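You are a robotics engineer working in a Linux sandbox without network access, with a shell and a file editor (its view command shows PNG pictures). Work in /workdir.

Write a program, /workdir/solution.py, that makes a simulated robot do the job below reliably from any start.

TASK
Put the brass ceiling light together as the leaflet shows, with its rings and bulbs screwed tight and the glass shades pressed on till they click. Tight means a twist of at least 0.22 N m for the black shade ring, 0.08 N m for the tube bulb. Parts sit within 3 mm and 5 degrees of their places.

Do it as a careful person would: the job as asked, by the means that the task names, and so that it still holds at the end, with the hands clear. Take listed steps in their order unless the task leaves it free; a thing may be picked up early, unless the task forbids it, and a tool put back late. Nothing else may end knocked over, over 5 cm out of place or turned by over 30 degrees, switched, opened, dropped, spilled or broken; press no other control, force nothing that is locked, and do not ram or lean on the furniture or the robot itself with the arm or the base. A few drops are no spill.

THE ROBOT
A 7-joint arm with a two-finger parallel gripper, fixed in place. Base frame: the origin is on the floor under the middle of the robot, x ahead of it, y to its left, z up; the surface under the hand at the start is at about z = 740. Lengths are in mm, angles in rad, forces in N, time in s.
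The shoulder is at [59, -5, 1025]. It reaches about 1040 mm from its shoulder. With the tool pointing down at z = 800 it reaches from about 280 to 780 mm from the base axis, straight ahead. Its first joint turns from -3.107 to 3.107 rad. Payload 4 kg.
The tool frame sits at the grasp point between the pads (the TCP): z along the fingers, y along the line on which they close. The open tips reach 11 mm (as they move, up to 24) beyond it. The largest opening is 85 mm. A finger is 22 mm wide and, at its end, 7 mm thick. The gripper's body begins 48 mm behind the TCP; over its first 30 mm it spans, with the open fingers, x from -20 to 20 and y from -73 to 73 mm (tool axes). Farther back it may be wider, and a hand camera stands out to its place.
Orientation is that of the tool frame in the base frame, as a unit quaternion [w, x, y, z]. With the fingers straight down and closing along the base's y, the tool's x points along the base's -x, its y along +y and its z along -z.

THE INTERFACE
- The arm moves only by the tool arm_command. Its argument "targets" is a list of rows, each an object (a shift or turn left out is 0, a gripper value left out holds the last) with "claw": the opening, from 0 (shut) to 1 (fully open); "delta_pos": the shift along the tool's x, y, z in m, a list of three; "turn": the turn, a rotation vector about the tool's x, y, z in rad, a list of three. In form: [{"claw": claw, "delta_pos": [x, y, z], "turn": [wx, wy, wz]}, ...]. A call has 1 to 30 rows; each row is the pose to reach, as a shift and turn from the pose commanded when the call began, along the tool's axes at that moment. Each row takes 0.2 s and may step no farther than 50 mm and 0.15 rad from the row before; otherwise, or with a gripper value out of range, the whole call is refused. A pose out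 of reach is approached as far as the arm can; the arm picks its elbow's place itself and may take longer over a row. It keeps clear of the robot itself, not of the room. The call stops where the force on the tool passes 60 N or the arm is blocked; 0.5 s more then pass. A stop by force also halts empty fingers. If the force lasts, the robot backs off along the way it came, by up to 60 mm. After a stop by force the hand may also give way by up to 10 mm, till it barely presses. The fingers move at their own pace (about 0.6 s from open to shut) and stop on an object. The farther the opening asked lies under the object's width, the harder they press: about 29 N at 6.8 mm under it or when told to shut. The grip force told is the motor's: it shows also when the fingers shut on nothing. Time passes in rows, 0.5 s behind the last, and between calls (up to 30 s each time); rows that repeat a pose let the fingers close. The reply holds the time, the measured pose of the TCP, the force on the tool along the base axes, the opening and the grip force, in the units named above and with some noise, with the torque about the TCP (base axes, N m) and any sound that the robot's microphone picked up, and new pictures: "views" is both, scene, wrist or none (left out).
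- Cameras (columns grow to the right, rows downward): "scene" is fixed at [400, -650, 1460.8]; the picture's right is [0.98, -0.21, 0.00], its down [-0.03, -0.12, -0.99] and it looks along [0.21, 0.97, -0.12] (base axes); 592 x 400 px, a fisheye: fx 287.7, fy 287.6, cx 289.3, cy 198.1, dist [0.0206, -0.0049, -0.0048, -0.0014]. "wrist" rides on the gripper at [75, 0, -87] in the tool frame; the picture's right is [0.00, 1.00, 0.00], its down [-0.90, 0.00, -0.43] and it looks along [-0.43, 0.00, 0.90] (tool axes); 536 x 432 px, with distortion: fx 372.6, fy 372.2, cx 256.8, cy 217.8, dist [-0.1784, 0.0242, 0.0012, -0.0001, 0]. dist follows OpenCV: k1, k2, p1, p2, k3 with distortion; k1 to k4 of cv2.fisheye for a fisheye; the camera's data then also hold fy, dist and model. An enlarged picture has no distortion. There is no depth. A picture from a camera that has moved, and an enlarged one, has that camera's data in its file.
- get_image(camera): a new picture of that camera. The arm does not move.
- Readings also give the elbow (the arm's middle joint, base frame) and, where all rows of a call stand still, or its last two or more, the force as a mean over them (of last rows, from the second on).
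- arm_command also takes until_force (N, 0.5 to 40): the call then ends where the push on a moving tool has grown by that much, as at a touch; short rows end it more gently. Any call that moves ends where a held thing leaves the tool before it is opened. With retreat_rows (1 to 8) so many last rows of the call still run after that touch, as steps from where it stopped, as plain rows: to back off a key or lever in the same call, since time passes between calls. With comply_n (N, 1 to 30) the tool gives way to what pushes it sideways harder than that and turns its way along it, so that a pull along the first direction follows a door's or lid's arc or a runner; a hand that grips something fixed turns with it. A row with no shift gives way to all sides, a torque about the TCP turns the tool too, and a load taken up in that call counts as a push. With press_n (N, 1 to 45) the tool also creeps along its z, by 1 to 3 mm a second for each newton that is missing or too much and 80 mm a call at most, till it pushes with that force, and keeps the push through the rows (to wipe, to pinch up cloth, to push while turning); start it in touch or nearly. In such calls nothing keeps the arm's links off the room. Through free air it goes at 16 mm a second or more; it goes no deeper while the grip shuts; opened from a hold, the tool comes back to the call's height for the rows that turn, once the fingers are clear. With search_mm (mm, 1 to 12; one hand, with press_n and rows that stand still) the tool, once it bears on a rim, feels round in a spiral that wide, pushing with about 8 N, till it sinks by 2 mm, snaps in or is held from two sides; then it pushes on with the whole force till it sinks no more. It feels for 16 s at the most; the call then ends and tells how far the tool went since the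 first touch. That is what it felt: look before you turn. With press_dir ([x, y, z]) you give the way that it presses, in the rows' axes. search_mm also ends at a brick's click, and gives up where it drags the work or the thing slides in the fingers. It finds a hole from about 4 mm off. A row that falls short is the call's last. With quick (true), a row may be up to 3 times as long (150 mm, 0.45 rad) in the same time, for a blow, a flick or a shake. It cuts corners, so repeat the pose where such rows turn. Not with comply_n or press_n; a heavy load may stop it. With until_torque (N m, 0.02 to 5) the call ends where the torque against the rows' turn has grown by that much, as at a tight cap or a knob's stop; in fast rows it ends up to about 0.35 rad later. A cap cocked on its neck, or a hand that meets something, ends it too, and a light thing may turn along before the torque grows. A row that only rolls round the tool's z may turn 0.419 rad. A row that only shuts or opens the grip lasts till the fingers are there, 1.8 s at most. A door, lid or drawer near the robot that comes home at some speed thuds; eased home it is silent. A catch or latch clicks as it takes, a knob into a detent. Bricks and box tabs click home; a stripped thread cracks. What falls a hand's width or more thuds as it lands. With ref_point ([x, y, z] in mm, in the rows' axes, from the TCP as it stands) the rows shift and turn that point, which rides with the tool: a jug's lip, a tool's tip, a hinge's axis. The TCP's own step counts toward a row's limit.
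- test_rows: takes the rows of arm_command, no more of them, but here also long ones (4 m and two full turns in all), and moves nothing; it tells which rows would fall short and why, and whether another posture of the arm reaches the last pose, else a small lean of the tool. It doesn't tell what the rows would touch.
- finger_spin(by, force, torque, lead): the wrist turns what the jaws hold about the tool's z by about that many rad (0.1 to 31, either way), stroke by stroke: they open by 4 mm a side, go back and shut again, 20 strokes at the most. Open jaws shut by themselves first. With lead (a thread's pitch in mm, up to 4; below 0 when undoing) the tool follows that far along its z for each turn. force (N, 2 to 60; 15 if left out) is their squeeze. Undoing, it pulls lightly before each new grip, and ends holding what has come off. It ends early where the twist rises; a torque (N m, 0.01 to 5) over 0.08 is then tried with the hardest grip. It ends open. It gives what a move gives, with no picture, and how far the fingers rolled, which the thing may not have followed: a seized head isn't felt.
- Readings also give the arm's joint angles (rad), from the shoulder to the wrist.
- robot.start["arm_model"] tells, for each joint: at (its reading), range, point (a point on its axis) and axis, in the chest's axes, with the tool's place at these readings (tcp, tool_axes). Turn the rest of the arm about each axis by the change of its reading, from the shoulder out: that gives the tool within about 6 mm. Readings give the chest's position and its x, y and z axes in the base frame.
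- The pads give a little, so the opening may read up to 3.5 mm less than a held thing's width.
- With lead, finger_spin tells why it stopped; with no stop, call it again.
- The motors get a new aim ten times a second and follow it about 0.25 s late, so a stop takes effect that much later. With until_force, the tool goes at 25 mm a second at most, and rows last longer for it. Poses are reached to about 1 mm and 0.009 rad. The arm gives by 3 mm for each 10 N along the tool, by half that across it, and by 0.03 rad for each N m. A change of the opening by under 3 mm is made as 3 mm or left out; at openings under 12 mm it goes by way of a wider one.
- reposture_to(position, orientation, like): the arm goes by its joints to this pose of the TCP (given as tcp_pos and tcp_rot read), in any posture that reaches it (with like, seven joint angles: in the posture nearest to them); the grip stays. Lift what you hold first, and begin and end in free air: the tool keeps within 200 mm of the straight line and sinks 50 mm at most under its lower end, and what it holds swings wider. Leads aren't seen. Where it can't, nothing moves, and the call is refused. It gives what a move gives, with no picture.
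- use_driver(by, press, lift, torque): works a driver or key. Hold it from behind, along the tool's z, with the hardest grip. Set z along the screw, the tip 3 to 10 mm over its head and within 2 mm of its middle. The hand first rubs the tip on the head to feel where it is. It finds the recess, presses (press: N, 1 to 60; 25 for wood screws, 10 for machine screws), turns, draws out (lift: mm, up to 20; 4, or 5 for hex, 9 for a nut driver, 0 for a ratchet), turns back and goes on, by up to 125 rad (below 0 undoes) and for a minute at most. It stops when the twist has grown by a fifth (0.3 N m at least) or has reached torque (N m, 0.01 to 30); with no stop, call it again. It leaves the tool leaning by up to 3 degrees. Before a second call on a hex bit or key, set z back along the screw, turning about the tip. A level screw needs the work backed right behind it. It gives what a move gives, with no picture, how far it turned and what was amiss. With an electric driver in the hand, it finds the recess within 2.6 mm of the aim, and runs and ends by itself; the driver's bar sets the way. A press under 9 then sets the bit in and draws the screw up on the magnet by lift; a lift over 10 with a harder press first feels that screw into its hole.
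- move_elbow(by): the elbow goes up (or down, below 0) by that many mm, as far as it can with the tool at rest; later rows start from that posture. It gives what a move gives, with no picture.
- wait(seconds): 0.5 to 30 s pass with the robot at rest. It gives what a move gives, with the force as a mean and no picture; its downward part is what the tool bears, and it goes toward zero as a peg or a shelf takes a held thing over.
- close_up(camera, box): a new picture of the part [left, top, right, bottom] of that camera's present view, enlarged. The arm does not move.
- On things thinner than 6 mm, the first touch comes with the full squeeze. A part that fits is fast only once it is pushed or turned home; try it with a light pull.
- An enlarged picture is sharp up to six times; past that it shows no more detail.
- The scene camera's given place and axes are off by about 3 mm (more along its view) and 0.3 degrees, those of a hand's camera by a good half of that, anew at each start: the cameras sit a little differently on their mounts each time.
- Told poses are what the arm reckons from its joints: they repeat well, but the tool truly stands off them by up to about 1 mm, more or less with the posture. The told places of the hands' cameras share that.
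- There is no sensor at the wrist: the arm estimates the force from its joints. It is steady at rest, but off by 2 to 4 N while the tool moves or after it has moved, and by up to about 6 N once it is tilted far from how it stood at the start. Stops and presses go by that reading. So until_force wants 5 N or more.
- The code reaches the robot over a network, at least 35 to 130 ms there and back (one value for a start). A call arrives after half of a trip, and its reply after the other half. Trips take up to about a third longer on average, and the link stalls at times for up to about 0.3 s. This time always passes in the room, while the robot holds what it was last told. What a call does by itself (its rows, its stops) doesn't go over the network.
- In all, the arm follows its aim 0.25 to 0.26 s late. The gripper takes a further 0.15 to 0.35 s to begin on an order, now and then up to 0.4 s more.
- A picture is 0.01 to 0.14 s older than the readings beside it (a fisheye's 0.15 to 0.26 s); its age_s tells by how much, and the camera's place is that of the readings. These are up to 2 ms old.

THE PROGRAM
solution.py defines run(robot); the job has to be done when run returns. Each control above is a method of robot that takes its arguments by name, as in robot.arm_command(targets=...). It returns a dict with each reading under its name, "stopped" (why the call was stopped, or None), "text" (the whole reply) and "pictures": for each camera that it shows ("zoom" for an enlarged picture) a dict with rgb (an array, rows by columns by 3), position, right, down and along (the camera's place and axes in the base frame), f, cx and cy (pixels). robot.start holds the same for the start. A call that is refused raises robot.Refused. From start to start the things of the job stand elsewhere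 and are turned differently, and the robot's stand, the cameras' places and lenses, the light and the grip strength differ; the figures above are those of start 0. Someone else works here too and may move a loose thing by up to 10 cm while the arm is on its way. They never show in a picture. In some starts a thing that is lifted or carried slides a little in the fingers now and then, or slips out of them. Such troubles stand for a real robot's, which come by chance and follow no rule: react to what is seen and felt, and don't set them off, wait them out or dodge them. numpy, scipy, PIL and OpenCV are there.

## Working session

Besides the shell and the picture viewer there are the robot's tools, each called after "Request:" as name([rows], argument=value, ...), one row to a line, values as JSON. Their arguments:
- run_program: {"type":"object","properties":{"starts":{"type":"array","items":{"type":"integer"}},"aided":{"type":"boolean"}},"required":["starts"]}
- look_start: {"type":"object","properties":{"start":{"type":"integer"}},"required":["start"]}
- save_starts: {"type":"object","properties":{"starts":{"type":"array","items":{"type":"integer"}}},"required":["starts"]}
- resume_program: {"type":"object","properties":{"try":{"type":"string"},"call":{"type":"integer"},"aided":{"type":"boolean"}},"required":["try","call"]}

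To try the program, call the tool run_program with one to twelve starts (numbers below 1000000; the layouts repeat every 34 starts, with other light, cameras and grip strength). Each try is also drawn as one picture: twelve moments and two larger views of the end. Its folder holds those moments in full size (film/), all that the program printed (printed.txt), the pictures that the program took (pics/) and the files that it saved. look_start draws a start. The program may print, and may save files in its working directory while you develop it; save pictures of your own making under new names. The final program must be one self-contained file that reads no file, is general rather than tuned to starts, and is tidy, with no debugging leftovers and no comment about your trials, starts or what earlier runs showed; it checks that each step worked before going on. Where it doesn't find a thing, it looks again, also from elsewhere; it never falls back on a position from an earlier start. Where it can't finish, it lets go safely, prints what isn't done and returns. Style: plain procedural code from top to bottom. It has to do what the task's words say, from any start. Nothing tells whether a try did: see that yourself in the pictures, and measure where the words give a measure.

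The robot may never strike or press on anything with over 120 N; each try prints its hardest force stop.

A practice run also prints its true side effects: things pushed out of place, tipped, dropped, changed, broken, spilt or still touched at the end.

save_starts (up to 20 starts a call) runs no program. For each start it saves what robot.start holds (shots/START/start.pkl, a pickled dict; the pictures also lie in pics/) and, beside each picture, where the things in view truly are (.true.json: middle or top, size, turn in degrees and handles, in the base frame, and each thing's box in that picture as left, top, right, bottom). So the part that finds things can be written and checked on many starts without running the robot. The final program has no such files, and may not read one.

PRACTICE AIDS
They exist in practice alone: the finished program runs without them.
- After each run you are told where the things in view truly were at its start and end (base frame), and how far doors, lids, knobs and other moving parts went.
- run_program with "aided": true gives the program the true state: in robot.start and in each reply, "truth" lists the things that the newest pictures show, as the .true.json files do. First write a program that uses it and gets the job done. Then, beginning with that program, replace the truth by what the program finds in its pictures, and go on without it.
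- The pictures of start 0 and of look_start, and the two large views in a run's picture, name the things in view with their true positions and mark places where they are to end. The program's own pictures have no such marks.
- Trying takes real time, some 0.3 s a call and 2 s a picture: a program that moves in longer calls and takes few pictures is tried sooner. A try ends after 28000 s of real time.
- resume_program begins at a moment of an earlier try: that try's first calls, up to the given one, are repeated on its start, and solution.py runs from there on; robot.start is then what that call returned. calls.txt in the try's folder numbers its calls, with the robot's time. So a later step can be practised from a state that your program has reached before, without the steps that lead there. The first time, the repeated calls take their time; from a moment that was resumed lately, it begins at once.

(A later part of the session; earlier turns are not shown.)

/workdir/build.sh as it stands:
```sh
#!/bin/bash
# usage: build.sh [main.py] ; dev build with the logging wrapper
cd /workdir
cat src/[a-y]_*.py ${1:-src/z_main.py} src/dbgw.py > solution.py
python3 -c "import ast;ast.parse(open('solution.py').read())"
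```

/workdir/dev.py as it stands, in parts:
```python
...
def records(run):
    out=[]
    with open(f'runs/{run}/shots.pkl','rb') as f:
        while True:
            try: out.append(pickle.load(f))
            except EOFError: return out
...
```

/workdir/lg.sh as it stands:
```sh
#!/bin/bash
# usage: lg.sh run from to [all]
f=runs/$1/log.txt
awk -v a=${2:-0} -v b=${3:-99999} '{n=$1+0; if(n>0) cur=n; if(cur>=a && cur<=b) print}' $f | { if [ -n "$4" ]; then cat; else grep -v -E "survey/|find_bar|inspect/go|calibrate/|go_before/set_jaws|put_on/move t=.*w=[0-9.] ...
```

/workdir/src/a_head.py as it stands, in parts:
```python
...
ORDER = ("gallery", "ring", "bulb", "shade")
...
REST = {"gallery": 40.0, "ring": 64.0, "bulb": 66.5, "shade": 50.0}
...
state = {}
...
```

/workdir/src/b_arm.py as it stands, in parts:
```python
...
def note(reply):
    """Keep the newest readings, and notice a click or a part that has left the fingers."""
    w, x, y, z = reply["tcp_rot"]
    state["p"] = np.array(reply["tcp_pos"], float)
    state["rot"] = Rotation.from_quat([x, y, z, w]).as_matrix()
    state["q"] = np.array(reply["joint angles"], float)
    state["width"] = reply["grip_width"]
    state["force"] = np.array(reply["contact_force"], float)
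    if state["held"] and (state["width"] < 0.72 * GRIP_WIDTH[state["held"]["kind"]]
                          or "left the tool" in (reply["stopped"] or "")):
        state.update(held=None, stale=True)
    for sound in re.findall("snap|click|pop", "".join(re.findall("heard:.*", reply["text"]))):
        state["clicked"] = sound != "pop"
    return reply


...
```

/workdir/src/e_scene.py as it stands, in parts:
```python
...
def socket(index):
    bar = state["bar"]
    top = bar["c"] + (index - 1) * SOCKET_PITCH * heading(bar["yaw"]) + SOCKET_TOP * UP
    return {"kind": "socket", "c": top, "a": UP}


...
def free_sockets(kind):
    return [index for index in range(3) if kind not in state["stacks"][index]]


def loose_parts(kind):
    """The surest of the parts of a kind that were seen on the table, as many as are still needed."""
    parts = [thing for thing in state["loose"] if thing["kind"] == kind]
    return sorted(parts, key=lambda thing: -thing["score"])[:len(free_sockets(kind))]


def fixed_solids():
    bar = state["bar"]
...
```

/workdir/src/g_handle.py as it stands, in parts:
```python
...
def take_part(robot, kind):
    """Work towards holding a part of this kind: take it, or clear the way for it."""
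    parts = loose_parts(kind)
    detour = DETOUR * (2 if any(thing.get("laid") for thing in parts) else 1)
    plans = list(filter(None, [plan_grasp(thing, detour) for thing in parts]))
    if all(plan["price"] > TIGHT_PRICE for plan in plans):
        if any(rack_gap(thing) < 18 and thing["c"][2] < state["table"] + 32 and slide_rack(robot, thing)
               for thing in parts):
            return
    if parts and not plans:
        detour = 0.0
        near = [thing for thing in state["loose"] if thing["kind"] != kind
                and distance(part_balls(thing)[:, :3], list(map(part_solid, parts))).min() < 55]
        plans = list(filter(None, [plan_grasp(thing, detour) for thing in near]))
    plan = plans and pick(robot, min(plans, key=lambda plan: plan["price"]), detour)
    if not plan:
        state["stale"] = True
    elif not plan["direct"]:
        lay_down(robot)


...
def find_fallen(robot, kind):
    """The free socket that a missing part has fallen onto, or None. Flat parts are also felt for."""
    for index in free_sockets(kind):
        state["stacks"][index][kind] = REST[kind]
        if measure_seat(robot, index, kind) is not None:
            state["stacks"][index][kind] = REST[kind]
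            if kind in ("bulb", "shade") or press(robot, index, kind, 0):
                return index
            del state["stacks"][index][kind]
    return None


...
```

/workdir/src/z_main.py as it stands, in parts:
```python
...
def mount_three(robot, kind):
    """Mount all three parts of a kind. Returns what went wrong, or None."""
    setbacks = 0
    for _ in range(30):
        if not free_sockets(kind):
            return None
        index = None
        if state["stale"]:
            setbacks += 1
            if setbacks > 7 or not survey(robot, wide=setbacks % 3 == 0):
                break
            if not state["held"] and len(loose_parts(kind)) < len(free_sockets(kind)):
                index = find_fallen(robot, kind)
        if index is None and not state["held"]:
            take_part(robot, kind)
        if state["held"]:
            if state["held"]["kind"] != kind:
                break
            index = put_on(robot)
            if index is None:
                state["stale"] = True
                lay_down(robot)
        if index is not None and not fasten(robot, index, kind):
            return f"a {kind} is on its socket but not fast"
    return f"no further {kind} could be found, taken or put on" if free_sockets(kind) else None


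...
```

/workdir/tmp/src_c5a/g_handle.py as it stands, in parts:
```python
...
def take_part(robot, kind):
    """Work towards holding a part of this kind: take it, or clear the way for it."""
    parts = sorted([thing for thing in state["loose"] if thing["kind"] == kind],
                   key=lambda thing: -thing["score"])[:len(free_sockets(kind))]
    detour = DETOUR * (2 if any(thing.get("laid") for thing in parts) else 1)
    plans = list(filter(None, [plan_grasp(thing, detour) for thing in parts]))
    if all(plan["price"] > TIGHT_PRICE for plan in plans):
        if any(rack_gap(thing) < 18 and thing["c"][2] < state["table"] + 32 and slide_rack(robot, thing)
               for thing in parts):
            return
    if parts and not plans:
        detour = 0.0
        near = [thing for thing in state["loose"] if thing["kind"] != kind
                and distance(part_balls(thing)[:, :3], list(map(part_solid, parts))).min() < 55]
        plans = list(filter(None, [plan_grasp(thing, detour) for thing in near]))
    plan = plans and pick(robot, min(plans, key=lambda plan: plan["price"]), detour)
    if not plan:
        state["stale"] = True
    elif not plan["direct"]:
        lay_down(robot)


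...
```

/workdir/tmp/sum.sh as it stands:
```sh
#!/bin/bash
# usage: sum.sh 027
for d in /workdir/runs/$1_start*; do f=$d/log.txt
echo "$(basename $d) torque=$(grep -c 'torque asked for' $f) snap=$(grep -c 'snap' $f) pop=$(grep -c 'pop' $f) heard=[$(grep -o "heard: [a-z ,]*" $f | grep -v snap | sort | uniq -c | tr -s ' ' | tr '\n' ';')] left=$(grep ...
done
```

```bash
cd /workdir && grep -n -E "seat|underside|find_fallen|left the" tmp/m5/log.txt | sed -E "s/(assemble|mount_three|take_part|fasten)\///g" | cut -c1-130 | head -20; echo; tail -48 tmp/m2/log.txt | grep -v travel | sed -E "s/(assemble|mount_three|take_part|fasten)\///g" | cut -c1-110 | tail -22;  grep -E "^seat shade|^underside shade" tmp/m2/log.txt | tr '\n' ';'
```

```text
47:  47 put_on/move t=94 p=[635.2, -30.0, 827.0] F=[0, 0, 0] w=3.0 {'until_force': 7} STOP the held thing left the tool ['']
88:underside gallery 40.5 (0, 0)
92:  91 measure_seat/inspect/look t=182 p=[649.6, -30.3, 937.5] F=[0, 0, 0] w=74.3 {'views': 'wrist'}  ['']
93:seat gallery 37.0 0.52 -0.23
109:underside gallery 40.5 (0, 0)
113: 110 measure_seat/inspect/look t=220 p=[588.9, 88.2, 930.7] F=[0, 0, 0] w=74.3 {'views': 'wrist'}  ['']
114:seat gallery 37.5 0.51 -0.22
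194: 190 find_fallen/measure_seat/inspect/look t=380 p=[588.4, -144.4, 930.7] F=[0, 0, 0] w=85.0 {'views': 'wrist'}  ['']
195:seat gallery 45.6 0.31 -0.27
197: 192 find_fallen/measure_seat/inspect/look t=384 p=[613.2, -149.8, 936.5] F=[0, 0, 0] w=85.0 {'views': 'wrist'}  ['']
198:seat gallery 23.5 0.26 -0.29
200: 194 find_fallen/measure_seat/inspect/look t=388 p=[569.6, -134.5, 922.7] F=[0, 0, 0] w=85.0 {'views': 'wrist'}  ['']
201:seat gallery 38.3 0.29 -0.12
305: 298 find_fallen/measure_seat/inspect/look t=596 p=[588.1, -144.3, 930.7] F=[0, 0, 0] w=85.0 {'views': 'wrist'}  ['']
306:seat gallery 43.9 0.3 -0.3
308: 300 find_fallen/measure_seat/inspect/look t=600 p=[613.0, -149.8, 936.5] F=[0, 0, 0] w=85.0 {'views': 'wrist'}  ['']
309:seat gallery 23.4 0.25 -0.29
311: 302 find_fallen/measure_seat/inspect/look t=604 p=[569.7, -134.6, 922.7] F=[0, 0, 0] w=85.0 {'views': 'wrist'}  ['']
312:seat gallery 37.7 0.3 -0.11

 883 check_bar/inspect/look t=1766 p=[553.1, 72.3, 1058.1] F=[0, 0, 0] w=85.0 {'views': 'wrist'}  ['']
 884 press/reach_around/set_jaws t=1768 p=[553.1, 72.3, 1058.1] F=[0, 0, 0] w=82.0   ['']
 886 press/reach_around/move t=1772 p=[585.3, -44.8, 891.1] F=[0, 0, 0] w=82.0 {'until_force': 8}  ['']
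 887 press/set_jaws t=1774 p=[585.3, -44.8, 891.1] F=[0, 0, 0] w=57.0   ['']
 888 press t=1776 p=[585.3, -44.8, 891.1] F=[0, 0, 0] w=57.0 {'press_n': 15}  ['']
 889 press t=1778 p=[585.3, -44.8, 891.1] F=[0, 0, 0] w=57.0 {'press_n': 2}  ['']
 890 press/set_jaws t=1780 p=[585.3, -44.8, 891.1] F=[0, 0, 0] w=85.0   ['']
 891 press/move t=1782 p=[585.2, -44.9, 956.1] F=[0, 0, 0] w=85.0   ['']
 893 measure_seat/inspect/look t=1786 p=[468.1, -21.2, 1070.3] F=[0, 0, 0] w=85.0 {'views': 'wrist'}  ['']
seat shade 53.0 0.73 0.99
 895 check_bar/inspect/look t=1790 p=[553.4, 72.3, 1058.1] F=[0, 0, 0] w=85.0 {'views': 'wrist'}  ['']
 896 press/reach_around/set_jaws t=1792 p=[553.4, 72.3, 1058.1] F=[0, 0, 0] w=82.0   ['']
 898 press/reach_around/move t=1796 p=[585.2, -44.7, 891.4] F=[0, 0, 0] w=82.0 {'until_force': 8}  ['']
 899 press/set_jaws t=1798 p=[585.2, -44.7, 891.4] F=[0, 0, 0] w=57.0   ['']
 900 press t=1800 p=[585.2, -44.7, 891.4] F=[0, 0, 0] w=57.0 {'press_n': 15}  ['']
 901 press t=1802 p=[585.2, -44.7, 891.4] F=[0, 0, 0] w=57.0 {'press_n': 2}  ['']
 902 press/set_jaws t=1804 p=[585.2, -44.7, 891.4] F=[0, 0, 0] w=85.0   ['']
 903 press/move t=1806 p=[585.1, -44.7, 956.4] F=[0, 0, 0] w=85.0   ['']
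 905 measure_seat/inspect/look t=1810 p=[493.4, -23.3, 1082.2] F=[0, 0, 0] w=85.0 {'views': 'wrist'}  ['']
seat shade 52.6 0.74 0.99
 907 check_bar/inspect/look t=1814 p=[553.1, 72.4, 1058.1] F=[0, 0, 0] w=85.0 {'views': 'wrist'}  ['']
cpu 308.338292434
underside shade 51.9 (0, 0);seat shade 49.5 0.74 0.85;seat shade 46.8 0.27 -0.17;seat shade 42.2 0.24 -0.02;seat shade 47.4 0.27 -0.18;seat shade 49.5 0.73 0.86;seat shade 48.3 0.74 0.85;underside shade 49.1 (0, 0);seat shade 48.7 0.7 0.78;underside shade 50.7 (0, 0);seat shade 48.6 0.77 0.98;underside shade 54.6 (0, 0);underside shade 54.6 (2.5, 0);underside shade 54.6 (-2.5, 0);underside shade 54.6 (0, 2.5);underside shade 54.6 (0, -2.5);seat shade 58.7 0.4 0.94;seat shade 52.7 0.73 0.99;seat shade 53.0 0.73 0.99;seat shade 52.6 0.74 0.99;
```

```bash
cd /workdir && cat > tmp/c4.py <<'EOF'
exec(open('dev.py').read())
R=records('../tmp/m5')
for r in R:
    if 'pick' in r['who'] or 'find_fallen' in r['who']:
        print(r['n'],r['who'],[(t['c'].round(),round(t['score'],1)) for t in r['state']['loose'] if t['kind']=='gallery'],r['state']['stacks'])
        if r['n']>150: break
EOF
python3 tmp/c4.py;  sed -n 40,56p tmp/m5/log.txt | cut -c1-140
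```

```text
37 mount_three/take_part/pick/look [(array([519., -87., 749.]), np.float64(3.5)), (array([ 496., -178.,  749.]), np.float64(3.5)), (array([474., 174., 749.]), np.float64(3.5)), (array([623., 130., 776.]), np.float64(2.2))] [{}, {}, {}]
77 mount_three/take_part/pick/look [(array([476., 173., 749.]), np.float64(3.5)), (array([ 496., -178.,  749.]), np.float64(3.5)), (array([623., 132., 776.]), np.float64(2.2)), (array([ 623., -193.,  776.]), np.float64(2.1))] [{}, {}, {}]
96 mount_three/take_part/pick/look [(array([ 496., -178.,  749.]), np.float64(3.5)), (array([623., 132., 776.]), np.float64(2.2)), (array([ 623., -193.,  776.]), np.float64(2.1))] [{}, {'gallery': 40.0}, {}]
115 mount_three/take_part/pick/look [(array([623., 132., 776.]), np.float64(2.2)), (array([ 623., -193.,  776.]), np.float64(2.1))] [{}, {'gallery': 40.0}, {'gallery': 40.0}]
143 mount_three/take_part/pick/look [(array([623., 131., 776.]), np.float64(2.2))] [{}, {'gallery': 40.0}, {'gallery': 40.0}]
190 find_fallen/measure_seat/inspect/look [] [{'gallery': 40.0}, {'gallery': 40.0}, {'gallery': 40.0}]
  40 pick/lift/grip/move t=80 p=[518.3, -88.7, 762.1] F=[0, 0, 0] w=78.0 {'until_force': 8}  ['']
  41 pick/lift/grip/set_jaws t=82 p=[518.3, -88.7, 762.1] F=[0, 0, 0] w=56.3   ['']
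  42 take_part/pick/lift/move t=84 p=[518.3, -88.7, 842.1] F=[0, 0, 0] w=56.3 {'until_force': 12}  ['']
  43 travel t=86 p=[533.9, -91.8, 889.6] F=[0, 0, 0] w=56.3   ['']
  44 travel t=88 p=[648.5, -30.7, 919.9] F=[0, 0, 0] w=56.3   ['']
  45 go/travel t=90 p=[635.1, -30.0, 861.6] F=[0, 0, 0] w=56.3   ['']
  46 assemble/mount_three/put_on/move t=92 p=[635.1, -29.9, 861.6] F=[0, 0, 0] w=56.3   ['']
  47 assemble/mount_three/put_on/move t=94 p=[635.2, -30.0, 827.0] F=[0, 0, 0] w=3.0 {'until_force': 7} STOP the held thing left the tool ['
  48 assemble/mount_three/put_on/move t=96 p=[635.2, -30.0, 861.6] F=[0, 0, 0] w=3.0 {'until_force': 12}  ['']
  49 assemble/mount_three/survey/set_jaws t=98 p=[635.2, -30.0, 861.6] F=[0, 0, 0] w=85.0   ['']
  50 go/travel t=100 p=[607.7, -28.7, 1179.9] F=[0, 0, 0] w=85.0   ['']
  51 survey/find_bar/inspect/look t=102 p=[607.7, -28.7, 1179.9] F=[0, 0, 0] w=85.0 {'views': 'wrist'}  ['']
  52 go/travel t=104 p=[613.6, -28.4, 1130.1] F=[0, 0, 0] w=85.0   ['']
  53 survey/find_bar/inspect/look t=106 p=[613.6, -28.4, 1130.1] F=[0, 0, 0] w=85.0 {'views': 'wrist'}  ['']
  54 go/travel t=108 p=[376.3, -232.5, 1110.1] F=[0, 0, 0] w=85.0   ['']
  55 mount_three/survey/inspect/look t=110 p=[376.3, -232.5, 1110.1] F=[0, 0, 0] w=85.0 {'views': 'wrist'}  ['']
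  56 go/travel t=112 p=[441.8, -20.4, 1110.1] F=[0, 0, 0] w=85.0   ['']
```

```bash
cd /workdir && python3 - <<'EOF'
def sub(f,old,new):
    s=open(f).read(); assert s.count(old)==1,(f,old,s.count(old)); open(f,'w').write(s.replace(old,new))
sub('src/b_arm.py','''        state.update(held=None, stale=True)
''','''        state.update({"held": None, "stale": True, "lost at": state["p"]})
''')
g='src/g_handle.py'
sub(g,'''    """The free socket that a missing part has fallen onto, or None. Flat parts are also felt for."""
    for index in free_sockets(kind):
        state["stacks"][index][kind] = REST[kind]
''','''    """The free socket that a lost part has fallen onto, or None. Flat parts are also felt for."""
    place = state.pop("lost at", None)
    for index in free_sockets(kind):
        if place is None or np.linalg.norm((place - socket(index)["c"])[:2]) > 110:
            continue
        state["stacks"][index][kind] = REST[kind]
''')
sub('src/z_main.py','''            if not state["held"] and len(loose_parts(kind)) < len(free_sockets(kind)):
                index = find_fallen(robot, kind)
''','''            index = find_fallen(robot, kind)
''')
sub(g,'''    parts = loose_parts(kind)
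''','''    parts = sorted([thing for thing in state["loose"] if thing["kind"] == kind],
                   key=lambda thing: -thing["score"])[:len(free_sockets(kind))]
''')
sub('src/e_scene.py','''def loose_parts(kind):
    """The surest of the parts of a kind that were seen on the table, as many as are still needed."""
    parts = [thing for thing in state["loose"] if thing["kind"] == kind]
    return sorted(parts, key=lambda thing: -thing["score"])[:len(free_sockets(kind))]


''','')
EOF
cat > tmp/c5.py <<'EOF'
exec(open('dev.py').read())
for d in sorted(glob.glob(f'runs/{sys.argv[1]}_start*')):
    R=records(d[5:]); seen=set(); last=None
    for a,r in zip(R,R[1:]):
        if 'survey/inspect' in a['who'] and 'survey' not in r['who']:
            s=r['state']; L=s['loose']; need={k:sum(k not in x for x in s['stacks']) for k in ORDER}
            odd=[(k,[(t['c'].round().tolist(),round(float(t['score']),1)) for t in L if t['kind']==k]) for k in ORDER if sum(t['kind']==k for t in L)!=need[k] or any(t['kind']==k and t['score']<2.8 for t in L)]
            print(d[5:],r['n'],odd or 'ok',list(s['furniture']))
EOF
python3 tmp/c5.py 027
```

```text
027_start35 29 ok ['rack', 'leaflet']
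027_start38 28 ok ['rack', 'leaflet']
027_start38 69 ok ['rack', 'leaflet']
027_start38 492 [('shade', [([459.0, 390.0, 769.0], 2.5), ([320.0, 469.0, 796.0], 2.4)])] ['rack', 'leaflet']
027_start38 537 [('shade', [([459.0, 390.0, 769.0], 2.6), ([321.0, 471.0, 796.0], 2.4)])] ['rack', 'leaflet']
027_start38 693 [('shade', [([459.0, 391.0, 769.0], 2.5), ([326.0, 468.0, 796.0], 2.5)])] ['rack', 'leaflet']
027_start38 808 [('shade', [([459.0, 391.0, 769.0], 2.6), ([321.0, 471.0, 796.0], 2.4)])] ['rack', 'leaflet']
027_start41 28 ok ['rack', 'leaflet']
027_start43 31 ok ['rack', 'leaflet']
027_start43 93 ok ['rack', 'leaflet']
027_start43 477 ok ['rack', 'leaflet']
027_start47 28 ok ['rack', 'leaflet']
027_start58 28 [('gallery', [([388.0, -221.0, 748.0], 3.5), ([413.0, -82.0, 748.0], 3.5), ([394.0, 70.0, 748.0], 3.5), ([567.0, 162.0, 775.0], 2.3)])] ['rack', 'leaflet']
027_start58 369 ok ['rack', 'leaflet']
027_start61 28 ok ['rack', 'leaflet']
027_start62 28 [('bulb', [([331.0, 358.0, 752.0], 3.3), ([265.0, 572.0, 752.0], 3.3), ([209.0, 489.0, 752.0], 3.2), ([375.0, 385.0, 780.0], 2.1)])] ['rack', 'leaflet']
027_start62 92 ok ['rack', 'leaflet']
027_start62 128 ok ['rack', 'leaflet']
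027_start64 28 ok ['rack', 'leaflet']
027_start64 94 ok ['rack', 'leaflet']
027_start65 31 ok ['rack', 'leaflet']
```

```bash
cd /workdir && ./build.sh; timeout 400 python3 tmp/mock.py 2 5; du -sh runs; df -h /workdir | tail -1
```

```text
  * fell on socket gallery
  * dropped gallery [792. -38. 748.]
  * dropped gallery [ 491. -119.  748.]
  * slid gallery 53.3
  * dropped ring [531.  -3. 746.]
  * slid bulb 25.0
  * dropped bulb [ 682. -390.  752.]
  * slid bulb 25.0
  * slid bulb 25.0
  * dropped bulb [1089.   54.  752.]
  * slid bulb 25.0
Not done: no further bulb could be found, taken or put on. Still to mount: 1 x bulb, 3 x shade.
5 on 8 fast 5 calls 697 surveys 12 347 s
2.1G	runs
/dev/vda        252G   14G   68G  18% /
```

Request:
run_program(starts=[204,206,207,209,210,212,214,215,216,218,219,220], aided=true)

```text
start 204: the program ran to its end; ended at 1706 s after 507 calls; force stops 0; side effects: none; picture: runs/028_start204/film.png
truly, at the start (base frame, mm): brass light bar middle [605.0, -97.0, 779.0], turned 57.0 degrees; brass shade gallery middle [524.0, -335.0, 747.0], turned -99.0 degrees; brass shade gallery middle [428.0, -126.0, 747.0], turned 96.0 degrees; brass shade gallery middle [584.0, 303.0, 747.0], turned 107.0 degrees; black shade ring middle [422.0, -16.0, 746.0], turned -119.0 degrees; tube bulb middle [502.0, 113.0, 752.0], turned -13.0 degrees; green glass shade middle [433.0, 220.0, 769.0], turned -131.0 degrees; black shade ring middle [396.0, 92.0, 746.0], turned -129.0 degrees; tube bulb middle [721.0, 117.0, 753.0], turned -52.0 degrees; green glass shade middle [379.0, -325.0, 769.0], turned -39.0 degrees; black shade ring middle [392.0, -207.0, 746.0], turned -127.0 degrees; tube bulb middle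 [783.0, 209.0, 752.0], turned 164.0 degrees; green glass shade middle [774.0, -364.0, 769.0], turned -45.0 degrees
truly, at the end (base frame, mm): brass light bar middle [606.0, -98.0, 779.0], turned 57.0 degrees; brass shade gallery middle [606.0, -97.0, 787.0], turned -93.0 degrees; brass shade gallery middle [543.0, -195.0, 787.0], turned 41.0 degrees; brass shade gallery middle [669.0, -2.0, 787.0], turned 108.0 degrees; black shade ring middle [606.0, -98.0, 801.0], turned -175.0 degrees; tube bulb middle [606.0, -98.0, 841.0], turned 115.0 degrees; green glass shade middle [606.0, -97.0, 849.0], turned 124.0 degrees; black shade ring middle [669.0, -2.0, 801.0], turned -153.0 degrees; tube bulb middle [543.0, -194.0, 841.0], turned 140.0 degrees; green glass shade middle [669.0, -2.0, 849.0], turned -168.0 degrees; black shade ring middle [543.0, -194.0, 801.0], turned -87.0 degrees; tube bulb middle [669.0, -2.0, 841.0], turned 144.0 degrees; green glass shade middle [543.0, -194.0, 849.0], turned -121.0 degrees; ceiling light leaflet middle [901.0, -59.0, 873.0], turned -92.0 degrees; bulb rack middle [610.0, 165.0, 753.0], turned -90.0 degrees
The ceiling light is put together.

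start 206: the program ran to its end; ended at 1342 s after 374 calls; force stops 0; side effects: none; picture: runs/028_start206/film.png
truly, at the start (base frame, mm): brass light bar middle [585.0, 70.0, 779.0], turned -90.0 degrees; brass shade gallery middle [405.0, -251.0, 747.0], turned -156.0 degrees; brass shade gallery middle [480.0, -153.0, 747.0], turned -135.0 degrees; brass shade gallery middle [493.0, 231.0, 747.0], turned 70.0 degrees; black shade ring middle [526.0, 412.0, 746.0], turned 15.0 degrees; tube bulb middle [392.0, 303.0, 752.0], turned 66.0 degrees; green glass shade middle [758.0, 372.0, 769.0], turned -17.0 degrees; black shade ring middle [485.0, 78.0, 746.0], turned -123.0 degrees; tube bulb middle [725.0, 209.0, 752.0], turned 171.0 degrees; green glass shade middle [705.0, -88.0, 769.0], turned 83.0 degrees; black shade ring middle [688.0, 74.0, 746.0], turned -80.0 degrees; tube bulb middle [404.0, 208.0, 752.0], turned 31.0 degrees; green glass shade middle [369.0, 64.0, 769.0], turned 21.0 degrees
truly, at the end (base frame, mm): brass light bar middle [585.0, 70.0, 779.0], turned -90.0 degrees; brass shade gallery middle [584.0, -44.0, 787.0], turned -145.0 degrees; brass shade gallery middle [585.0, 71.0, 787.0], turned -124.0 degrees; brass shade gallery middle [585.0, 186.0, 787.0], turned 76.0 degrees; black shade ring middle [585.0, -45.0, 801.0], turned 4.0 degrees; tube bulb middle [585.0, 70.0, 841.0], turned -125.0 degrees; green glass shade middle [585.0, 186.0, 849.0], turned 106.0 degrees; black shade ring middle [585.0, 70.0, 801.0], turned -117.0 degrees; tube bulb middle [585.0, 185.0, 841.0], turned 149.0 degrees; green glass shade middle [585.0, -45.0, 849.0], turned -110.0 degrees; black shade ring middle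 [585.0, 185.0, 801.0], turned -55.0 degrees; tube bulb middle [585.0, -45.0, 841.0], turned -101.0 degrees; green glass shade middle [585.0, 70.0, 849.0], turned 151.0 degrees; bulb rack middle [610.0, 315.0, 753.0], turned -90.0 degrees; ceiling light leaflet middle [899.0, 44.0, 873.0], turned -90.0 degrees
The ceiling light is put together.

start 207: the program ran to its end; ended at 1631 s after 482 calls; force stops 0; side effects: none; picture: runs/028_start207/film.png
truly, at the start (base frame, mm): brass light bar middle [635.0, 70.0, 779.0], turned -90.0 degrees; brass shade gallery middle [481.0, -65.0, 747.0], turned -35.0 degrees; brass shade gallery middle [745.0, 35.0, 747.0], turned -127.0 degrees; brass shade gallery middle [486.0, 378.0, 747.0], turned 147.0 degrees; black shade ring middle [465.0, 113.0, 746.0], turned 33.0 degrees; tube bulb middle [543.0, 182.0, 752.0], turned 80.0 degrees; green glass shade middle [648.0, 423.0, 769.0], turned -68.0 degrees; black shade ring middle [471.0, 231.0, 746.0], turned 122.0 degrees; tube bulb middle [767.0, 153.0, 752.0], turned -129.0 degrees; green glass shade middle [760.0, -81.0, 769.0], turned 140.0 degrees; black shade ring middle [506.0, 39.0, 746.0], turned -139.0 degrees; tube bulb middle [740.0, 246.0, 752.0], turned -5.0 degrees; green glass shade middle [725.0, -227.0, 769.0], turned 94.0 degrees
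truly, at the end (base frame, mm): brass light bar middle [636.0, 71.0, 779.0], turned -90.0 degrees; brass shade gallery middle [637.0, -44.0, 787.0], turned 49.0 degrees; brass shade gallery middle [637.0, 187.0, 787.0], turned -90.0 degrees; brass shade gallery middle [637.0, 71.0, 787.0], turned 145.0 degrees; black shade ring middle [636.0, 186.0, 801.0], turned 27.0 degrees; tube bulb middle [636.0, 71.0, 841.0], turned 123.0 degrees; green glass shade middle [636.0, 71.0, 849.0], turned 153.0 degrees; black shade ring middle [636.0, 71.0, 801.0], turned 69.0 degrees; tube bulb middle [636.0, -44.0, 841.0], turned -122.0 degrees; green glass shade middle [636.0, 186.0, 849.0], turned 141.0 degrees; black shade ring middle [636.0, -44.0, 801.0], turned 180.0 degrees; tube bulb middle [636.0, 186.0, 841.0], turned 148.0 degrees; green glass shade middle [636.0, -44.0, 849.0], turned -110.0 degrees; bulb rack middle [660.0, 315.0, 753.0], turned -90.0 degrees; ceiling light leaflet middle [958.0, 41.0, 873.0], turned -96.0 degrees
The ceiling light is put together.

start 209: the program ran to its end; ended at 1603 s after 469 calls; force stops 0; side effects: none; picture: runs/028_start209/film.png
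truly, at the start (base frame, mm): brass light bar middle [635.0, -30.0, 779.0], turned -90.0 degrees; brass shade gallery middle [495.0, -178.0, 747.0], turned -180.0 degrees; brass shade gallery middle [474.0, 173.0, 747.0], turned 60.0 degrees; brass shade gallery middle [519.0, -88.0, 747.0], turned 147.0 degrees; black shade ring middle [514.0, 254.0, 746.0], turned 106.0 degrees; tube bulb middle [722.0, 63.0, 752.0], turned 101.0 degrees; green glass shade middle [647.0, 324.0, 769.0], turned 145.0 degrees; black shade ring middle [507.0, 63.0, 746.0], turned -94.0 degrees; tube bulb middle [822.0, 306.0, 752.0], turned 96.0 degrees; green glass shade middle [729.0, -153.0, 769.0], turned 32.0 degrees; black shade ring middle [833.0, -282.0, 746.0], turned -130.0 degrees; tube bulb middle [746.0, 267.0, 752.0], turned 77.0 degrees; green glass shade middle [528.0, -301.0, 769.0], turned 170.0 degrees
truly, at the end (base frame, mm): brass light bar middle [637.0, -30.0, 779.0], turned -90.0 degrees; brass shade gallery middle [637.0, -145.0, 787.0], turned -142.0 degrees; brass shade gallery middle [637.0, 85.0, 787.0], turned -18.0 degrees; brass shade gallery middle [637.0, -30.0, 787.0], turned 152.0 degrees; black shade ring middle [637.0, 85.0, 801.0], turned 99.0 degrees; tube bulb middle [637.0, -30.0, 841.0], turned 126.0 degrees; green glass shade middle [637.0, -145.0, 849.0], turned -150.0 degrees; black shade ring middle [637.0, -30.0, 801.0], turned -135.0 degrees; tube bulb middle [637.0, -145.0, 841.0], turned -172.0 degrees; green glass shade middle [637.0, 85.0, 849.0], turned 163.0 degrees; black shade ring middle [637.0, -145.0, 801.0], turned -108.0 degrees; tube bulb middle [637.0, 85.0, 841.0], turned 96.0 degrees; green glass shade middle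 [637.0, -30.0, 849.0], turned -153.0 degrees; ceiling light leaflet middle [904.0, 10.0, 873.0], turned -91.0 degrees; bulb rack middle [655.0, 202.0, 753.0], turned -90.0 degrees
The ceiling light is put together.

start 210: the program ran to its end; ended at 1602 s after 491 calls; force stops 0; side effects: none; picture: runs/028_start210/film.png
truly, at the start (base frame, mm): brass light bar middle [585.0, -30.0, 779.0], turned -90.0 degrees; brass shade gallery middle [454.0, -133.0, 747.0], turned 81.0 degrees; brass shade gallery middle [465.0, -35.0, 747.0], turned -91.0 degrees; brass shade gallery middle [452.0, 84.0, 747.0], turned 76.0 degrees; black shade ring middle [376.0, -76.0, 746.0], turned 141.0 degrees; tube bulb middle [490.0, 195.0, 752.0], turned -104.0 degrees; green glass shade middle [761.0, 300.0, 769.0], turned 74.0 degrees; black shade ring middle [436.0, -338.0, 746.0], turned -42.0 degrees; tube bulb middle [617.0, 355.0, 752.0], turned 86.0 degrees; green glass shade middle [647.0, -322.0, 769.0], turned 32.0 degrees; black shade ring middle [503.0, -243.0, 746.0], turned -4.0 degrees; tube bulb middle [406.0, 186.0, 752.0], turned -6.0 degrees; green glass shade middle [694.0, -174.0, 769.0], turned 153.0 degrees
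truly, at the end (base frame, mm): brass light bar middle [586.0, -30.0, 779.0], turned -90.0 degrees; brass shade gallery middle [587.0, -145.0, 787.0], turned 105.0 degrees; brass shade gallery middle [587.0, -30.0, 787.0], turned -66.0 degrees; brass shade gallery middle [587.0, 85.0, 787.0], turned -6.0 degrees; black shade ring middle [586.0, 85.0, 801.0], turned -175.0 degrees; tube bulb middle [586.0, 85.0, 841.0], turned 119.0 degrees; green glass shade middle [587.0, -145.0, 849.0], turned 154.0 degrees; black shade ring middle [586.0, -30.0, 801.0], turned -48.0 degrees; tube bulb middle [586.0, -30.0, 841.0], turned -135.0 degrees; green glass shade middle [586.0, -30.0, 849.0], turned -150.0 degrees; black shade ring middle [587.0, -145.0, 801.0], turned 12.0 degrees; tube bulb middle [587.0, -145.0, 841.0], turned -114.0 degrees; green glass shade middle [586.0, 85.0, 849.0], turned 117.0 degrees; bulb rack middle [630.0, 233.0, 753.0], turned -79.0 degrees; ceiling light leaflet middle [903.0, 11.0, 873.0], turned -99.0 degrees
The ceiling light is put together.

start 212: the program ran to its end; ended at 1525 s after 449 calls; force stops 0; side effects: none; picture: runs/028_start212/film.png
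truly, at the start (base frame, mm): brass light bar middle [585.0, -30.0, 779.0], turned -90.0 degrees; brass shade gallery middle [689.0, -100.0, 747.0], turned 44.0 degrees; brass shade gallery middle [469.0, 68.0, 747.0], turned 159.0 degrees; brass shade gallery middle [584.0, 337.0, 747.0], turned 133.0 degrees; black shade ring middle [378.0, -53.0, 746.0], turned -165.0 degrees; tube bulb middle [420.0, 258.0, 752.0], turned -126.0 degrees; green glass shade middle [684.0, 127.0, 769.0], turned -126.0 degrees; black shade ring middle [505.0, -326.0, 746.0], turned -30.0 degrees; tube bulb middle [726.0, 226.0, 752.0], turned 36.0 degrees; green glass shade middle [378.0, -180.0, 769.0], turned -45.0 degrees; black shade ring middle [589.0, -342.0, 746.0], turned -29.0 degrees; tube bulb middle [459.0, -55.0, 752.0], turned -73.0 degrees; green glass shade middle [729.0, -322.0, 769.0], turned -124.0 degrees
truly, at the end (base frame, mm): brass light bar middle [585.0, -30.0, 779.0], turned -90.0 degrees; brass shade gallery middle [586.0, -145.0, 787.0], turned 19.0 degrees; brass shade gallery middle [586.0, 86.0, 787.0], turned 134.0 degrees; brass shade gallery middle [586.0, -30.0, 787.0], turned 130.0 degrees; black shade ring middle [585.0, 85.0, 801.0], turned -158.0 degrees; tube bulb middle [585.0, -145.0, 841.0], turned -111.0 degrees; green glass shade middle [585.0, -145.0, 849.0], turned -161.0 degrees; black shade ring middle [585.0, -30.0, 801.0], turned 32.0 degrees; tube bulb middle [585.0, 85.0, 841.0], turned 126.0 degrees; green glass shade middle [585.0, 85.0, 849.0], turned 110.0 degrees; black shade ring middle [585.0, -145.0, 801.0], turned -7.0 degrees; tube bulb middle [585.0, -30.0, 841.0], turned -126.0 degrees; green glass shade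 middle [585.0, -30.0, 849.0], turned 130.0 degrees; bulb rack middle [610.0, 215.0, 753.0], turned -90.0 degrees; ceiling light leaflet middle [873.0, 64.0, 873.0], turned -93.0 degrees
The ceiling light is put together.

start 214: the program ran to its end; ended at 2182 s after 735 calls; force stops 1, the hardest at 60 N; side effects: none; picture: runs/028_start214/film.png
truly, at the start (base frame, mm): brass light bar middle [553.0, -55.0, 779.0], turned -101.0 degrees; brass shade gallery middle [563.0, -279.0, 747.0], turned 106.0 degrees; brass shade gallery middle [694.0, -218.0, 747.0], turned -141.0 degrees; brass shade gallery middle [412.0, 156.0, 747.0], turned 15.0 degrees; black shade ring middle [695.0, 33.0, 746.0], turned 14.0 degrees; tube bulb middle [405.0, -85.0, 752.0], turned 46.0 degrees; green glass shade middle [462.0, 246.0, 769.0], turned 85.0 degrees; black shade ring middle [681.0, -43.0, 746.0], turned 53.0 degrees; tube bulb middle [403.0, 21.0, 752.0], turned 57.0 degrees; green glass shade middle [374.0, -249.0, 769.0], turned -55.0 degrees; black shade ring middle [383.0, -163.0, 746.0], turned 2.0 degrees; tube bulb middle [558.0, 259.0, 752.0], turned 103.0 degrees; green glass shade middle [495.0, -388.0, 769.0], turned 94.0 degrees; bulb rack middle [610.0, 165.0, 753.0], turned -90.0 degrees
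truly, at the end (base frame, mm): brass light bar middle [553.0, -55.0, 779.0], turned -101.0 degrees; brass shade gallery middle [531.0, -168.0, 787.0], turned 123.0 degrees; brass shade gallery middle [552.0, -55.0, 787.0], turned -136.0 degrees; brass shade gallery middle [574.0, 59.0, 787.0], turned 22.0 degrees; black shade ring middle [553.0, -55.0, 801.0], turned -23.0 degrees; tube bulb middle [553.0, -55.0, 841.0], turned 136.0 degrees; green glass shade middle [553.0, -55.0, 849.0], turned 110.0 degrees; black shade ring middle [574.0, 58.0, 801.0], turned 77.0 degrees; tube bulb middle [574.0, 58.0, 841.0], turned 148.0 degrees; green glass shade middle [531.0, -168.0, 849.0], turned -110.0 degrees; black shade ring middle [531.0, -168.0, 801.0], turned 21.0 degrees; tube bulb middle [531.0, -168.0, 841.0], turned -135.0 degrees; green glass shade middle [574.0, 58.0, 849.0], turned -131.0 degrees; bulb rack middle [610.0, 165.0, 753.0], turned -90.0 degrees; ceiling light leaflet middle [884.0, -111.0, 873.0], turned -96.0 degrees
The ceiling light is put together.

start 215: the program ran to its end; ended at 687 s after 291 calls; force stops 0; side effects: none; picture: runs/028_start215/film.png
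truly, at the start (base frame, mm): brass light bar middle [529.0, 103.0, 779.0], turned -88.0 degrees; brass shade gallery middle [565.0, -149.0, 747.0], turned 88.0 degrees; brass shade gallery middle [359.0, -79.0, 747.0], turned -151.0 degrees; brass shade gallery middle [360.0, 28.0, 747.0], turned -105.0 degrees; black shade ring middle [441.0, -35.0, 746.0], turned -12.0 degrees; tube bulb middle [432.0, 92.0, 752.0], turned -101.0 degrees; green glass shade middle [471.0, 412.0, 769.0], turned 76.0 degrees; black shade ring middle [629.0, 129.0, 746.0], turned -22.0 degrees; tube bulb middle [652.0, 437.0, 752.0], turned -169.0 degrees; green glass shade middle [710.0, -205.0, 769.0], turned 147.0 degrees; black shade ring middle [424.0, 205.0, 746.0], turned -142.0 degrees; tube bulb middle [612.0, -14.0, 752.0], turned -78.0 degrees; green glass shade middle [411.0, -196.0, 769.0], turned 45.0 degrees; bulb rack middle [560.0, 315.0, 753.0], turned -90.0 degrees
truly, at the end (base frame, mm): 
Not done: no further gallery could be found, taken or put on. Still to mount: 3 x gallery, 3 x ring, 3 x bulb, 3 x shade.

start 216: the program ran to its end; ended at 1509 s after 439 calls; force stops 0; side effects: none; picture: runs/028_start216/film.png
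truly, at the start (base frame, mm): brass light bar middle [635.0, 70.0, 779.0], turned -90.0 degrees; brass shade gallery middle [564.0, -254.0, 747.0], turned 62.0 degrees; brass shade gallery middle [514.0, 86.0, 747.0], turned -30.0 degrees; brass shade gallery middle [729.0, 218.0, 747.0], turned 23.0 degrees; black shade ring middle [738.0, 72.0, 746.0], turned -44.0 degrees; tube bulb middle [717.0, 398.0, 752.0], turned -160.0 degrees; green glass shade middle [476.0, 368.0, 769.0], turned -119.0 degrees; black shade ring middle [719.0, -5.0, 746.0], turned -178.0 degrees; tube bulb middle [481.0, 202.0, 752.0], turned -42.0 degrees; green glass shade middle [746.0, -117.0, 769.0], turned -126.0 degrees; black shade ring middle [494.0, -9.0, 746.0], turned -88.0 degrees; tube bulb middle [427.0, 172.0, 752.0], turned -71.0 degrees; green glass shade middle [718.0, -230.0, 769.0], turned 71.0 degrees
truly, at the end (base frame, mm): brass light bar middle [636.0, 71.0, 779.0], turned -90.0 degrees; brass shade gallery middle [636.0, 71.0, 787.0], turned 89.0 degrees; brass shade gallery middle [637.0, 186.0, 787.0], turned -55.0 degrees; brass shade gallery middle [636.0, -44.0, 787.0], turned -61.0 degrees; black shade ring middle [636.0, 186.0, 801.0], turned -25.0 degrees; tube bulb middle [636.0, 186.0, 841.0], turned 177.0 degrees; green glass shade middle [636.0, -44.0, 849.0], turned -109.0 degrees; black shade ring middle [636.0, -44.0, 801.0], turned 152.0 degrees; tube bulb middle [636.0, 71.0, 841.0], turned 158.0 degrees; green glass shade middle [636.0, 186.0, 849.0], turned 163.0 degrees; black shade ring middle [636.0, 71.0, 801.0], turned -117.0 degrees; tube bulb middle [636.0, -44.0, 841.0], turned -101.0 degrees; green glass shade middle [636.0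, 71.0, 849.0], turned 152.0 degrees; bulb rack middle [660.0, 315.0, 753.0], turned -90.0 degrees; ceiling light leaflet middle [951.0, -2.0, 873.0], turned -98.0 degrees
The ceiling light is put together.

start 218: the program ran to its end; ended at 1494 s after 441 calls; force stops 0; side effects: none; picture: runs/028_start218/film.png
truly, at the start (base frame, mm): brass light bar middle [563.0, -18.0, 779.0], turned -82.0 degrees; brass shade gallery middle [417.0, -301.0, 747.0], turned 31.0 degrees; brass shade gallery middle [374.0, 4.0, 747.0], turned 58.0 degrees; brass shade gallery middle [580.0, 300.0, 747.0], turned 74.0 degrees; black shade ring middle [463.0, 312.0, 746.0], turned -10.0 degrees; tube bulb middle [432.0, 102.0, 752.0], turned -43.0 degrees; green glass shade middle [699.0, 75.0, 769.0], turned -92.0 degrees; black shade ring middle [700.0, -168.0, 746.0], turned -177.0 degrees; tube bulb middle [787.0, 345.0, 752.0], turned -15.0 degrees; green glass shade middle [564.0, -271.0, 769.0], turned -48.0 degrees; black shade ring middle [426.0, -178.0, 746.0], turned 126.0 degrees; tube bulb middle [410.0, 197.0, 752.0], turned 44.0 degrees; green glass shade middle [731.0, -285.0, 769.0], turned -138.0 degrees
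truly, at the end (base frame, mm): brass light bar middle [564.0, -19.0, 779.0], turned -82.0 degrees; brass shade gallery middle [580.0, -133.0, 787.0], turned 81.0 degrees; brass shade gallery middle [549.0, 95.0, 787.0], turned 94.0 degrees; brass shade gallery middle [565.0, -19.0, 787.0], turned 29.0 degrees; black shade ring middle [548.0, 95.0, 801.0], turned -14.0 degrees; tube bulb middle [564.0, -19.0, 841.0], turned 132.0 degrees; green glass shade middle [548.0, 95.0, 849.0], turned 120.0 degrees; black shade ring middle [580.0, -133.0, 801.0], turned 175.0 degrees; tube bulb middle [580.0, -133.0, 841.0], turned -97.0 degrees; green glass shade middle [580.0, -133.0, 849.0], turned -123.0 degrees; black shade ring middle [564.0, -19.0, 801.0], turned 114.0 degrees; tube bulb middle [548.0, 95.0, 841.0], turned 113.0 degrees; green glass shade middle [564.0, -19.0, 849.0], turned -148.0 degrees; bulb rack middle [610.0, 215.0, 753.0], turned -90.0 degrees; ceiling light leaflet middle [886.0, 30.0, 873.0], turned -93.0 degrees
The ceiling light is put together.

start 219: the program ran to its end; ended at 1720 s after 525 calls; force stops 0; side effects: none; picture: runs/028_start219/film.png
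truly, at the start (base frame, mm): brass light bar middle [667.0, 54.0, 779.0], turned -84.0 degrees; brass shade gallery middle [382.0, 19.0, 747.0], turned -174.0 degrees; brass shade gallery middle [510.0, -277.0, 747.0], turned 132.0 degrees; brass shade gallery middle [408.0, 275.0, 747.0], turned -83.0 degrees; black shade ring middle [429.0, 119.0, 746.0], turned 49.0 degrees; tube bulb middle [498.0, 91.0, 752.0], turned 149.0 degrees; green glass shade middle [643.0, 375.0, 769.0], turned -71.0 degrees; black shade ring middle [523.0, 0.0, 746.0], turned -42.0 degrees; tube bulb middle [459.0, 381.0, 752.0], turned 7.0 degrees; green glass shade middle [475.0, -115.0, 769.0], turned 168.0 degrees; black shade ring middle [508.0, 170.0, 746.0], turned -28.0 degrees; tube bulb middle [674.0, 316.0, 752.0], turned 176.0 degrees; green glass shade middle [640.0, -220.0, 769.0], turned 116.0 degrees; bulb rack middle [610.0, 265.0, 753.0], turned -90.0 degrees
truly, at the end (base frame, mm): brass light bar middle [668.0, 53.0, 779.0], turned -84.0 degrees; brass shade gallery middle [681.0, -61.0, 787.0], turned 119.0 degrees; brass shade gallery middle [668.0, 53.0, 787.0], turned 165.0 degrees; brass shade gallery middle [656.0, 168.0, 787.0], turned -142.0 degrees; black shade ring middle [668.0, 53.0, 801.0], turned -19.0 degrees; tube bulb middle [668.0, 53.0, 841.0], turned 122.0 degrees; green glass shade middle [680.0, -61.0, 849.0], turned -129.0 degrees; black shade ring middle [680.0, -61.0, 801.0], turned -11.0 degrees; tube bulb middle [655.0, 167.0, 841.0], turned 164.0 degrees; green glass shade middle [655.0, 167.0, 849.0], turned -161.0 degrees; black shade ring middle [655.0, 167.0, 801.0], turned -95.0 degrees; tube bulb middle [680.0, -61.0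, 841.0], turned -145.0 degrees; green glass shade middle [668.0, 53.0, 849.0], turned 105.0 degrees; bulb rack middle [578.0, 252.0, 753.0], turned -90.0 degrees; ceiling light leaflet middle [903.0, 49.0, 873.0], turned -93.0 degrees
The ceiling light is put together.

start 220: the program ran to its end; ended at 1630 s after 496 calls; force stops 0; side effects: none; picture: runs/028_start220/film.png
truly, at the start (base frame, mm): brass light bar middle [500.0, 67.0, 779.0], turned -90.0 degrees; brass shade gallery middle [404.0, 114.0, 747.0], turned 149.0 degrees; brass shade gallery middle [373.0, -18.0, 747.0], turned 123.0 degrees; brass shade gallery middle [477.0, 411.0, 747.0], turned 13.0 degrees; black shade ring middle [611.0, -93.0, 746.0], turned 159.0 degrees; tube bulb middle [594.0, 184.0, 752.0], turned 119.0 degrees; green glass shade middle [620.0, 76.0, 769.0], turned -56.0 degrees; black shade ring middle [319.0, 123.0, 746.0], turned 93.0 degrees; tube bulb middle [692.0, 243.0, 753.0], turned -174.0 degrees; green glass shade middle [354.0, -258.0, 769.0], turned 96.0 degrees; black shade ring middle [665.0, -255.0, 746.0], turned -59.0 degrees; tube bulb middle [685.0, 409.0, 752.0], turned 141.0 degrees; green glass shade middle [469.0, -182.0, 769.0], turned -78.0 degrees; ceiling light leaflet middle [820.0, 110.0, 873.0], turned -93.0 degrees; bulb rack middle [560.0, 315.0, 753.0], turned -90.0 degrees
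truly, at the end (base frame, mm): brass light bar middle [501.0, 67.0, 779.0], turned -90.0 degrees; brass shade gallery middle [502.0, 182.0, 787.0], turned -174.0 degrees; brass shade gallery middle [502.0, -48.0, 787.0], turned 142.0 degrees; brass shade gallery middle [502.0, 67.0, 787.0], turned -12.0 degrees; black shade ring middle [501.0, -48.0, 801.0], turned 141.0 degrees; tube bulb middle [501.0, 67.0, 841.0], turned 137.0 degrees; green glass shade middle [501.0, -48.0, 849.0], turned -121.0 degrees; black shade ring middle [501.0, 182.0, 801.0], turned 115.0 degrees; tube bulb middle [501.0, 182.0, 841.0], turned 146.0 degrees; green glass shade middle [501.0, 67.0, 849.0], turned 139.0 degrees; black shade ring middle [501.0, 67.0, 801.0], turned -74.0 degrees; tube bulb middle [501.0, -48.0, 841.0], turned -147.0 degrees; green glass shade middle [501.0, 182.0, 849.0], turned 123.0 degrees; bulb rack middle [560.0, 315.0, 753.0], turned -90.0 degrees; ceiling light leaflet middle [820.0, 110.0, 873.0], turned -93.0 degrees
The ceiling light is put together.
```

```bash
cd /workdir; tmp/sum.sh 028; python3 tmp/c5.py 028 | grep -v " ok \['rack', 'leaflet'\]" | cut -c1-330; W=150 ./lg.sh 028_start215 1 75 | head -40
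```

```text
028_start204 torque=6 snap=3 pop=0 heard=[] left=0 refused=0 surveys=1 takeoff=3 laydown=1 probes=0 cpu 71.374536401
028_start206 torque=6 snap=3 pop=1 heard=[ 1 heard: pop;] left=0 refused=0 surveys=1 takeoff=0 laydown=0 probes=0 cpu 58.503041788
028_start207 torque=6 snap=3 pop=0 heard=[] left=1 refused=1 surveys=3 takeoff=1 laydown=0 probes=0 cpu 95.651583232
028_start209 torque=6 snap=3 pop=0 heard=[] left=0 refused=2 surveys=1 takeoff=2 laydown=0 probes=0 cpu 67.58292691999999
028_start210 torque=6 snap=3 pop=0 heard=[] left=0 refused=1 surveys=2 takeoff=2 laydown=0 probes=1 cpu 85.77644110600001
028_start212 torque=6 snap=3 pop=0 heard=[] left=0 refused=0 surveys=2 takeoff=1 laydown=0 probes=0 cpu 73.459596117
028_start214 torque=6 snap=3 pop=0 heard=[] left=1 refused=1 surveys=4 takeoff=5 laydown=2 probes=0 cpu 113.460230887
028_start215 torque=0 snap=0 pop=0 heard=[ 1 heard: thud;] left=1 refused=0 surveys=8 takeoff=0 laydown=0 probes=0 cpu 228.444524553
028_start216 torque=6 snap=3 pop=0 heard=[] left=0 refused=2 surveys=1 takeoff=1 laydown=1 probes=0 cpu 66.782717652
028_start218 torque=6 snap=3 pop=0 heard=[] left=0 refused=2 surveys=2 takeoff=1 laydown=0 probes=0 cpu 85.164274371
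028_start219 torque=6 snap=3 pop=0 heard=[] left=0 refused=3 surveys=1 takeoff=3 laydown=0 probes=2 cpu 67.042444276
028_start220 torque=6 snap=3 pop=0 heard=[] left=0 refused=1 surveys=2 takeoff=1 laydown=2 probes=0 cpu 76.684156384
028_start204 28 [('bulb', [([499.0, 114.0, 752.0], 3.4), ([719.0, 117.0, 752.0], 3.2), ([783.0, 208.0, 752.0], 3.2), ([519.0, -197.0, 780.0], 2.3)])] ['rack', 'leaflet']
028_start207 90 [('gallery', [([548.0, -14.0, 748.0], 3.6), ([747.0, 35.0, 748.0], 3.5), ([626.0, -80.0, 775.0], 2.4)])] ['rack', 'leaflet']
028_start209 28 [('gallery', [([498.0, -180.0, 748.0], 3.7), ([520.0, -89.0, 748.0], 3.7), ([476.0, 173.0, 748.0], 3.7), ([628.0, 126.0, 775.0], 2.4)])] ['rack', 'leaflet']
028_start210 28 [('gallery', [([454.0, 86.0, 748.0], 3.6), ([468.0, -34.0, 748.0], 3.6), ([455.0, -131.0, 748.0], 3.6), ([575.0, 118.0, 775.0], 2.3)])] ['rack', 'leaflet']
028_start215 72 [('gallery', [([361.0, 28.0, 748.0], 3.6), ([359.0, -78.0, 748.0], 3.6), ([607.0, -104.0, 748.0], 3.3)])] ['rack', 'leaflet']
028_start215 185 [('bulb', [([696.0, 22.0, 753.0], 3.4), ([654.0, 439.0, 753.0], 3.4), ([433.0, 93.0, 753.0], 3.4), ([459.0, 108.0, 753.0], 2.5)])] ['rack', 'leaflet']
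028_start215 214 [('bulb', [([696.0, 22.0, 753.0], 3.4), ([654.0, 438.0, 753.0], 3.4), ([433.0, 95.0, 753.0], 3.4), ([459.0, 108.0, 753.0], 2.6)])] ['rack', 'leaflet']
028_start216 31 [('gallery', [([726.0, 220.0, 748.0], 3.5), ([512.0, 87.0, 748.0], 3.5), ([564.0, -252.0, 748.0], 3.5), ([625.0, -76.0, 775.0], 2.4)])] ['rack', 'leaflet']
 1 move t=1 p=[307.8, 341.1, 1100.3] F=[0.8, -1.3, -0.3] w=85.3 
 37 pick/look t=98 p=[564.2, -148.0, 861.8] F=[1.1, 1.4, 1.6] w=77.9 
 40 pick/lift/grip/move t=104 p=[564.6, -148.4, 761.7] F=[0.5, -0.7, 1.4] w=77.9 uf8 
 41 pick/lift/grip/set_jaws t=106 p=[564.6, -148.6, 762.1] F=[0.2, -0.5, 1.1] w=56.1 
 42 pick/lift/move t=110 p=[564.7, -148.0, 842.5] F=[-0.6, 0.3, -1.5] w=56.1 uf12 
 44 travel t=112 p=[580.6, -37.5, 903.7] F=[0.3, 0.0, 1.2] w=0.7 STOP the held thing left the tool; the commanded pose is now the measured one ['heard
 72 find_fallen/measure_seat/inspect/look t=182 p=[573.8, -17.8, 931.4] F=[0.7, 0.6, 0.9] w=85.3 
seat gallery 38.4 0.33 -0.13
 74 find_fallen/measure_seat/inspect/look t=185 p=[548.0, -17.1, 936.8] F=[2.5, 1.4, -0.1] w=85.3 
seat gallery 32.1 0.33 -0.12
```

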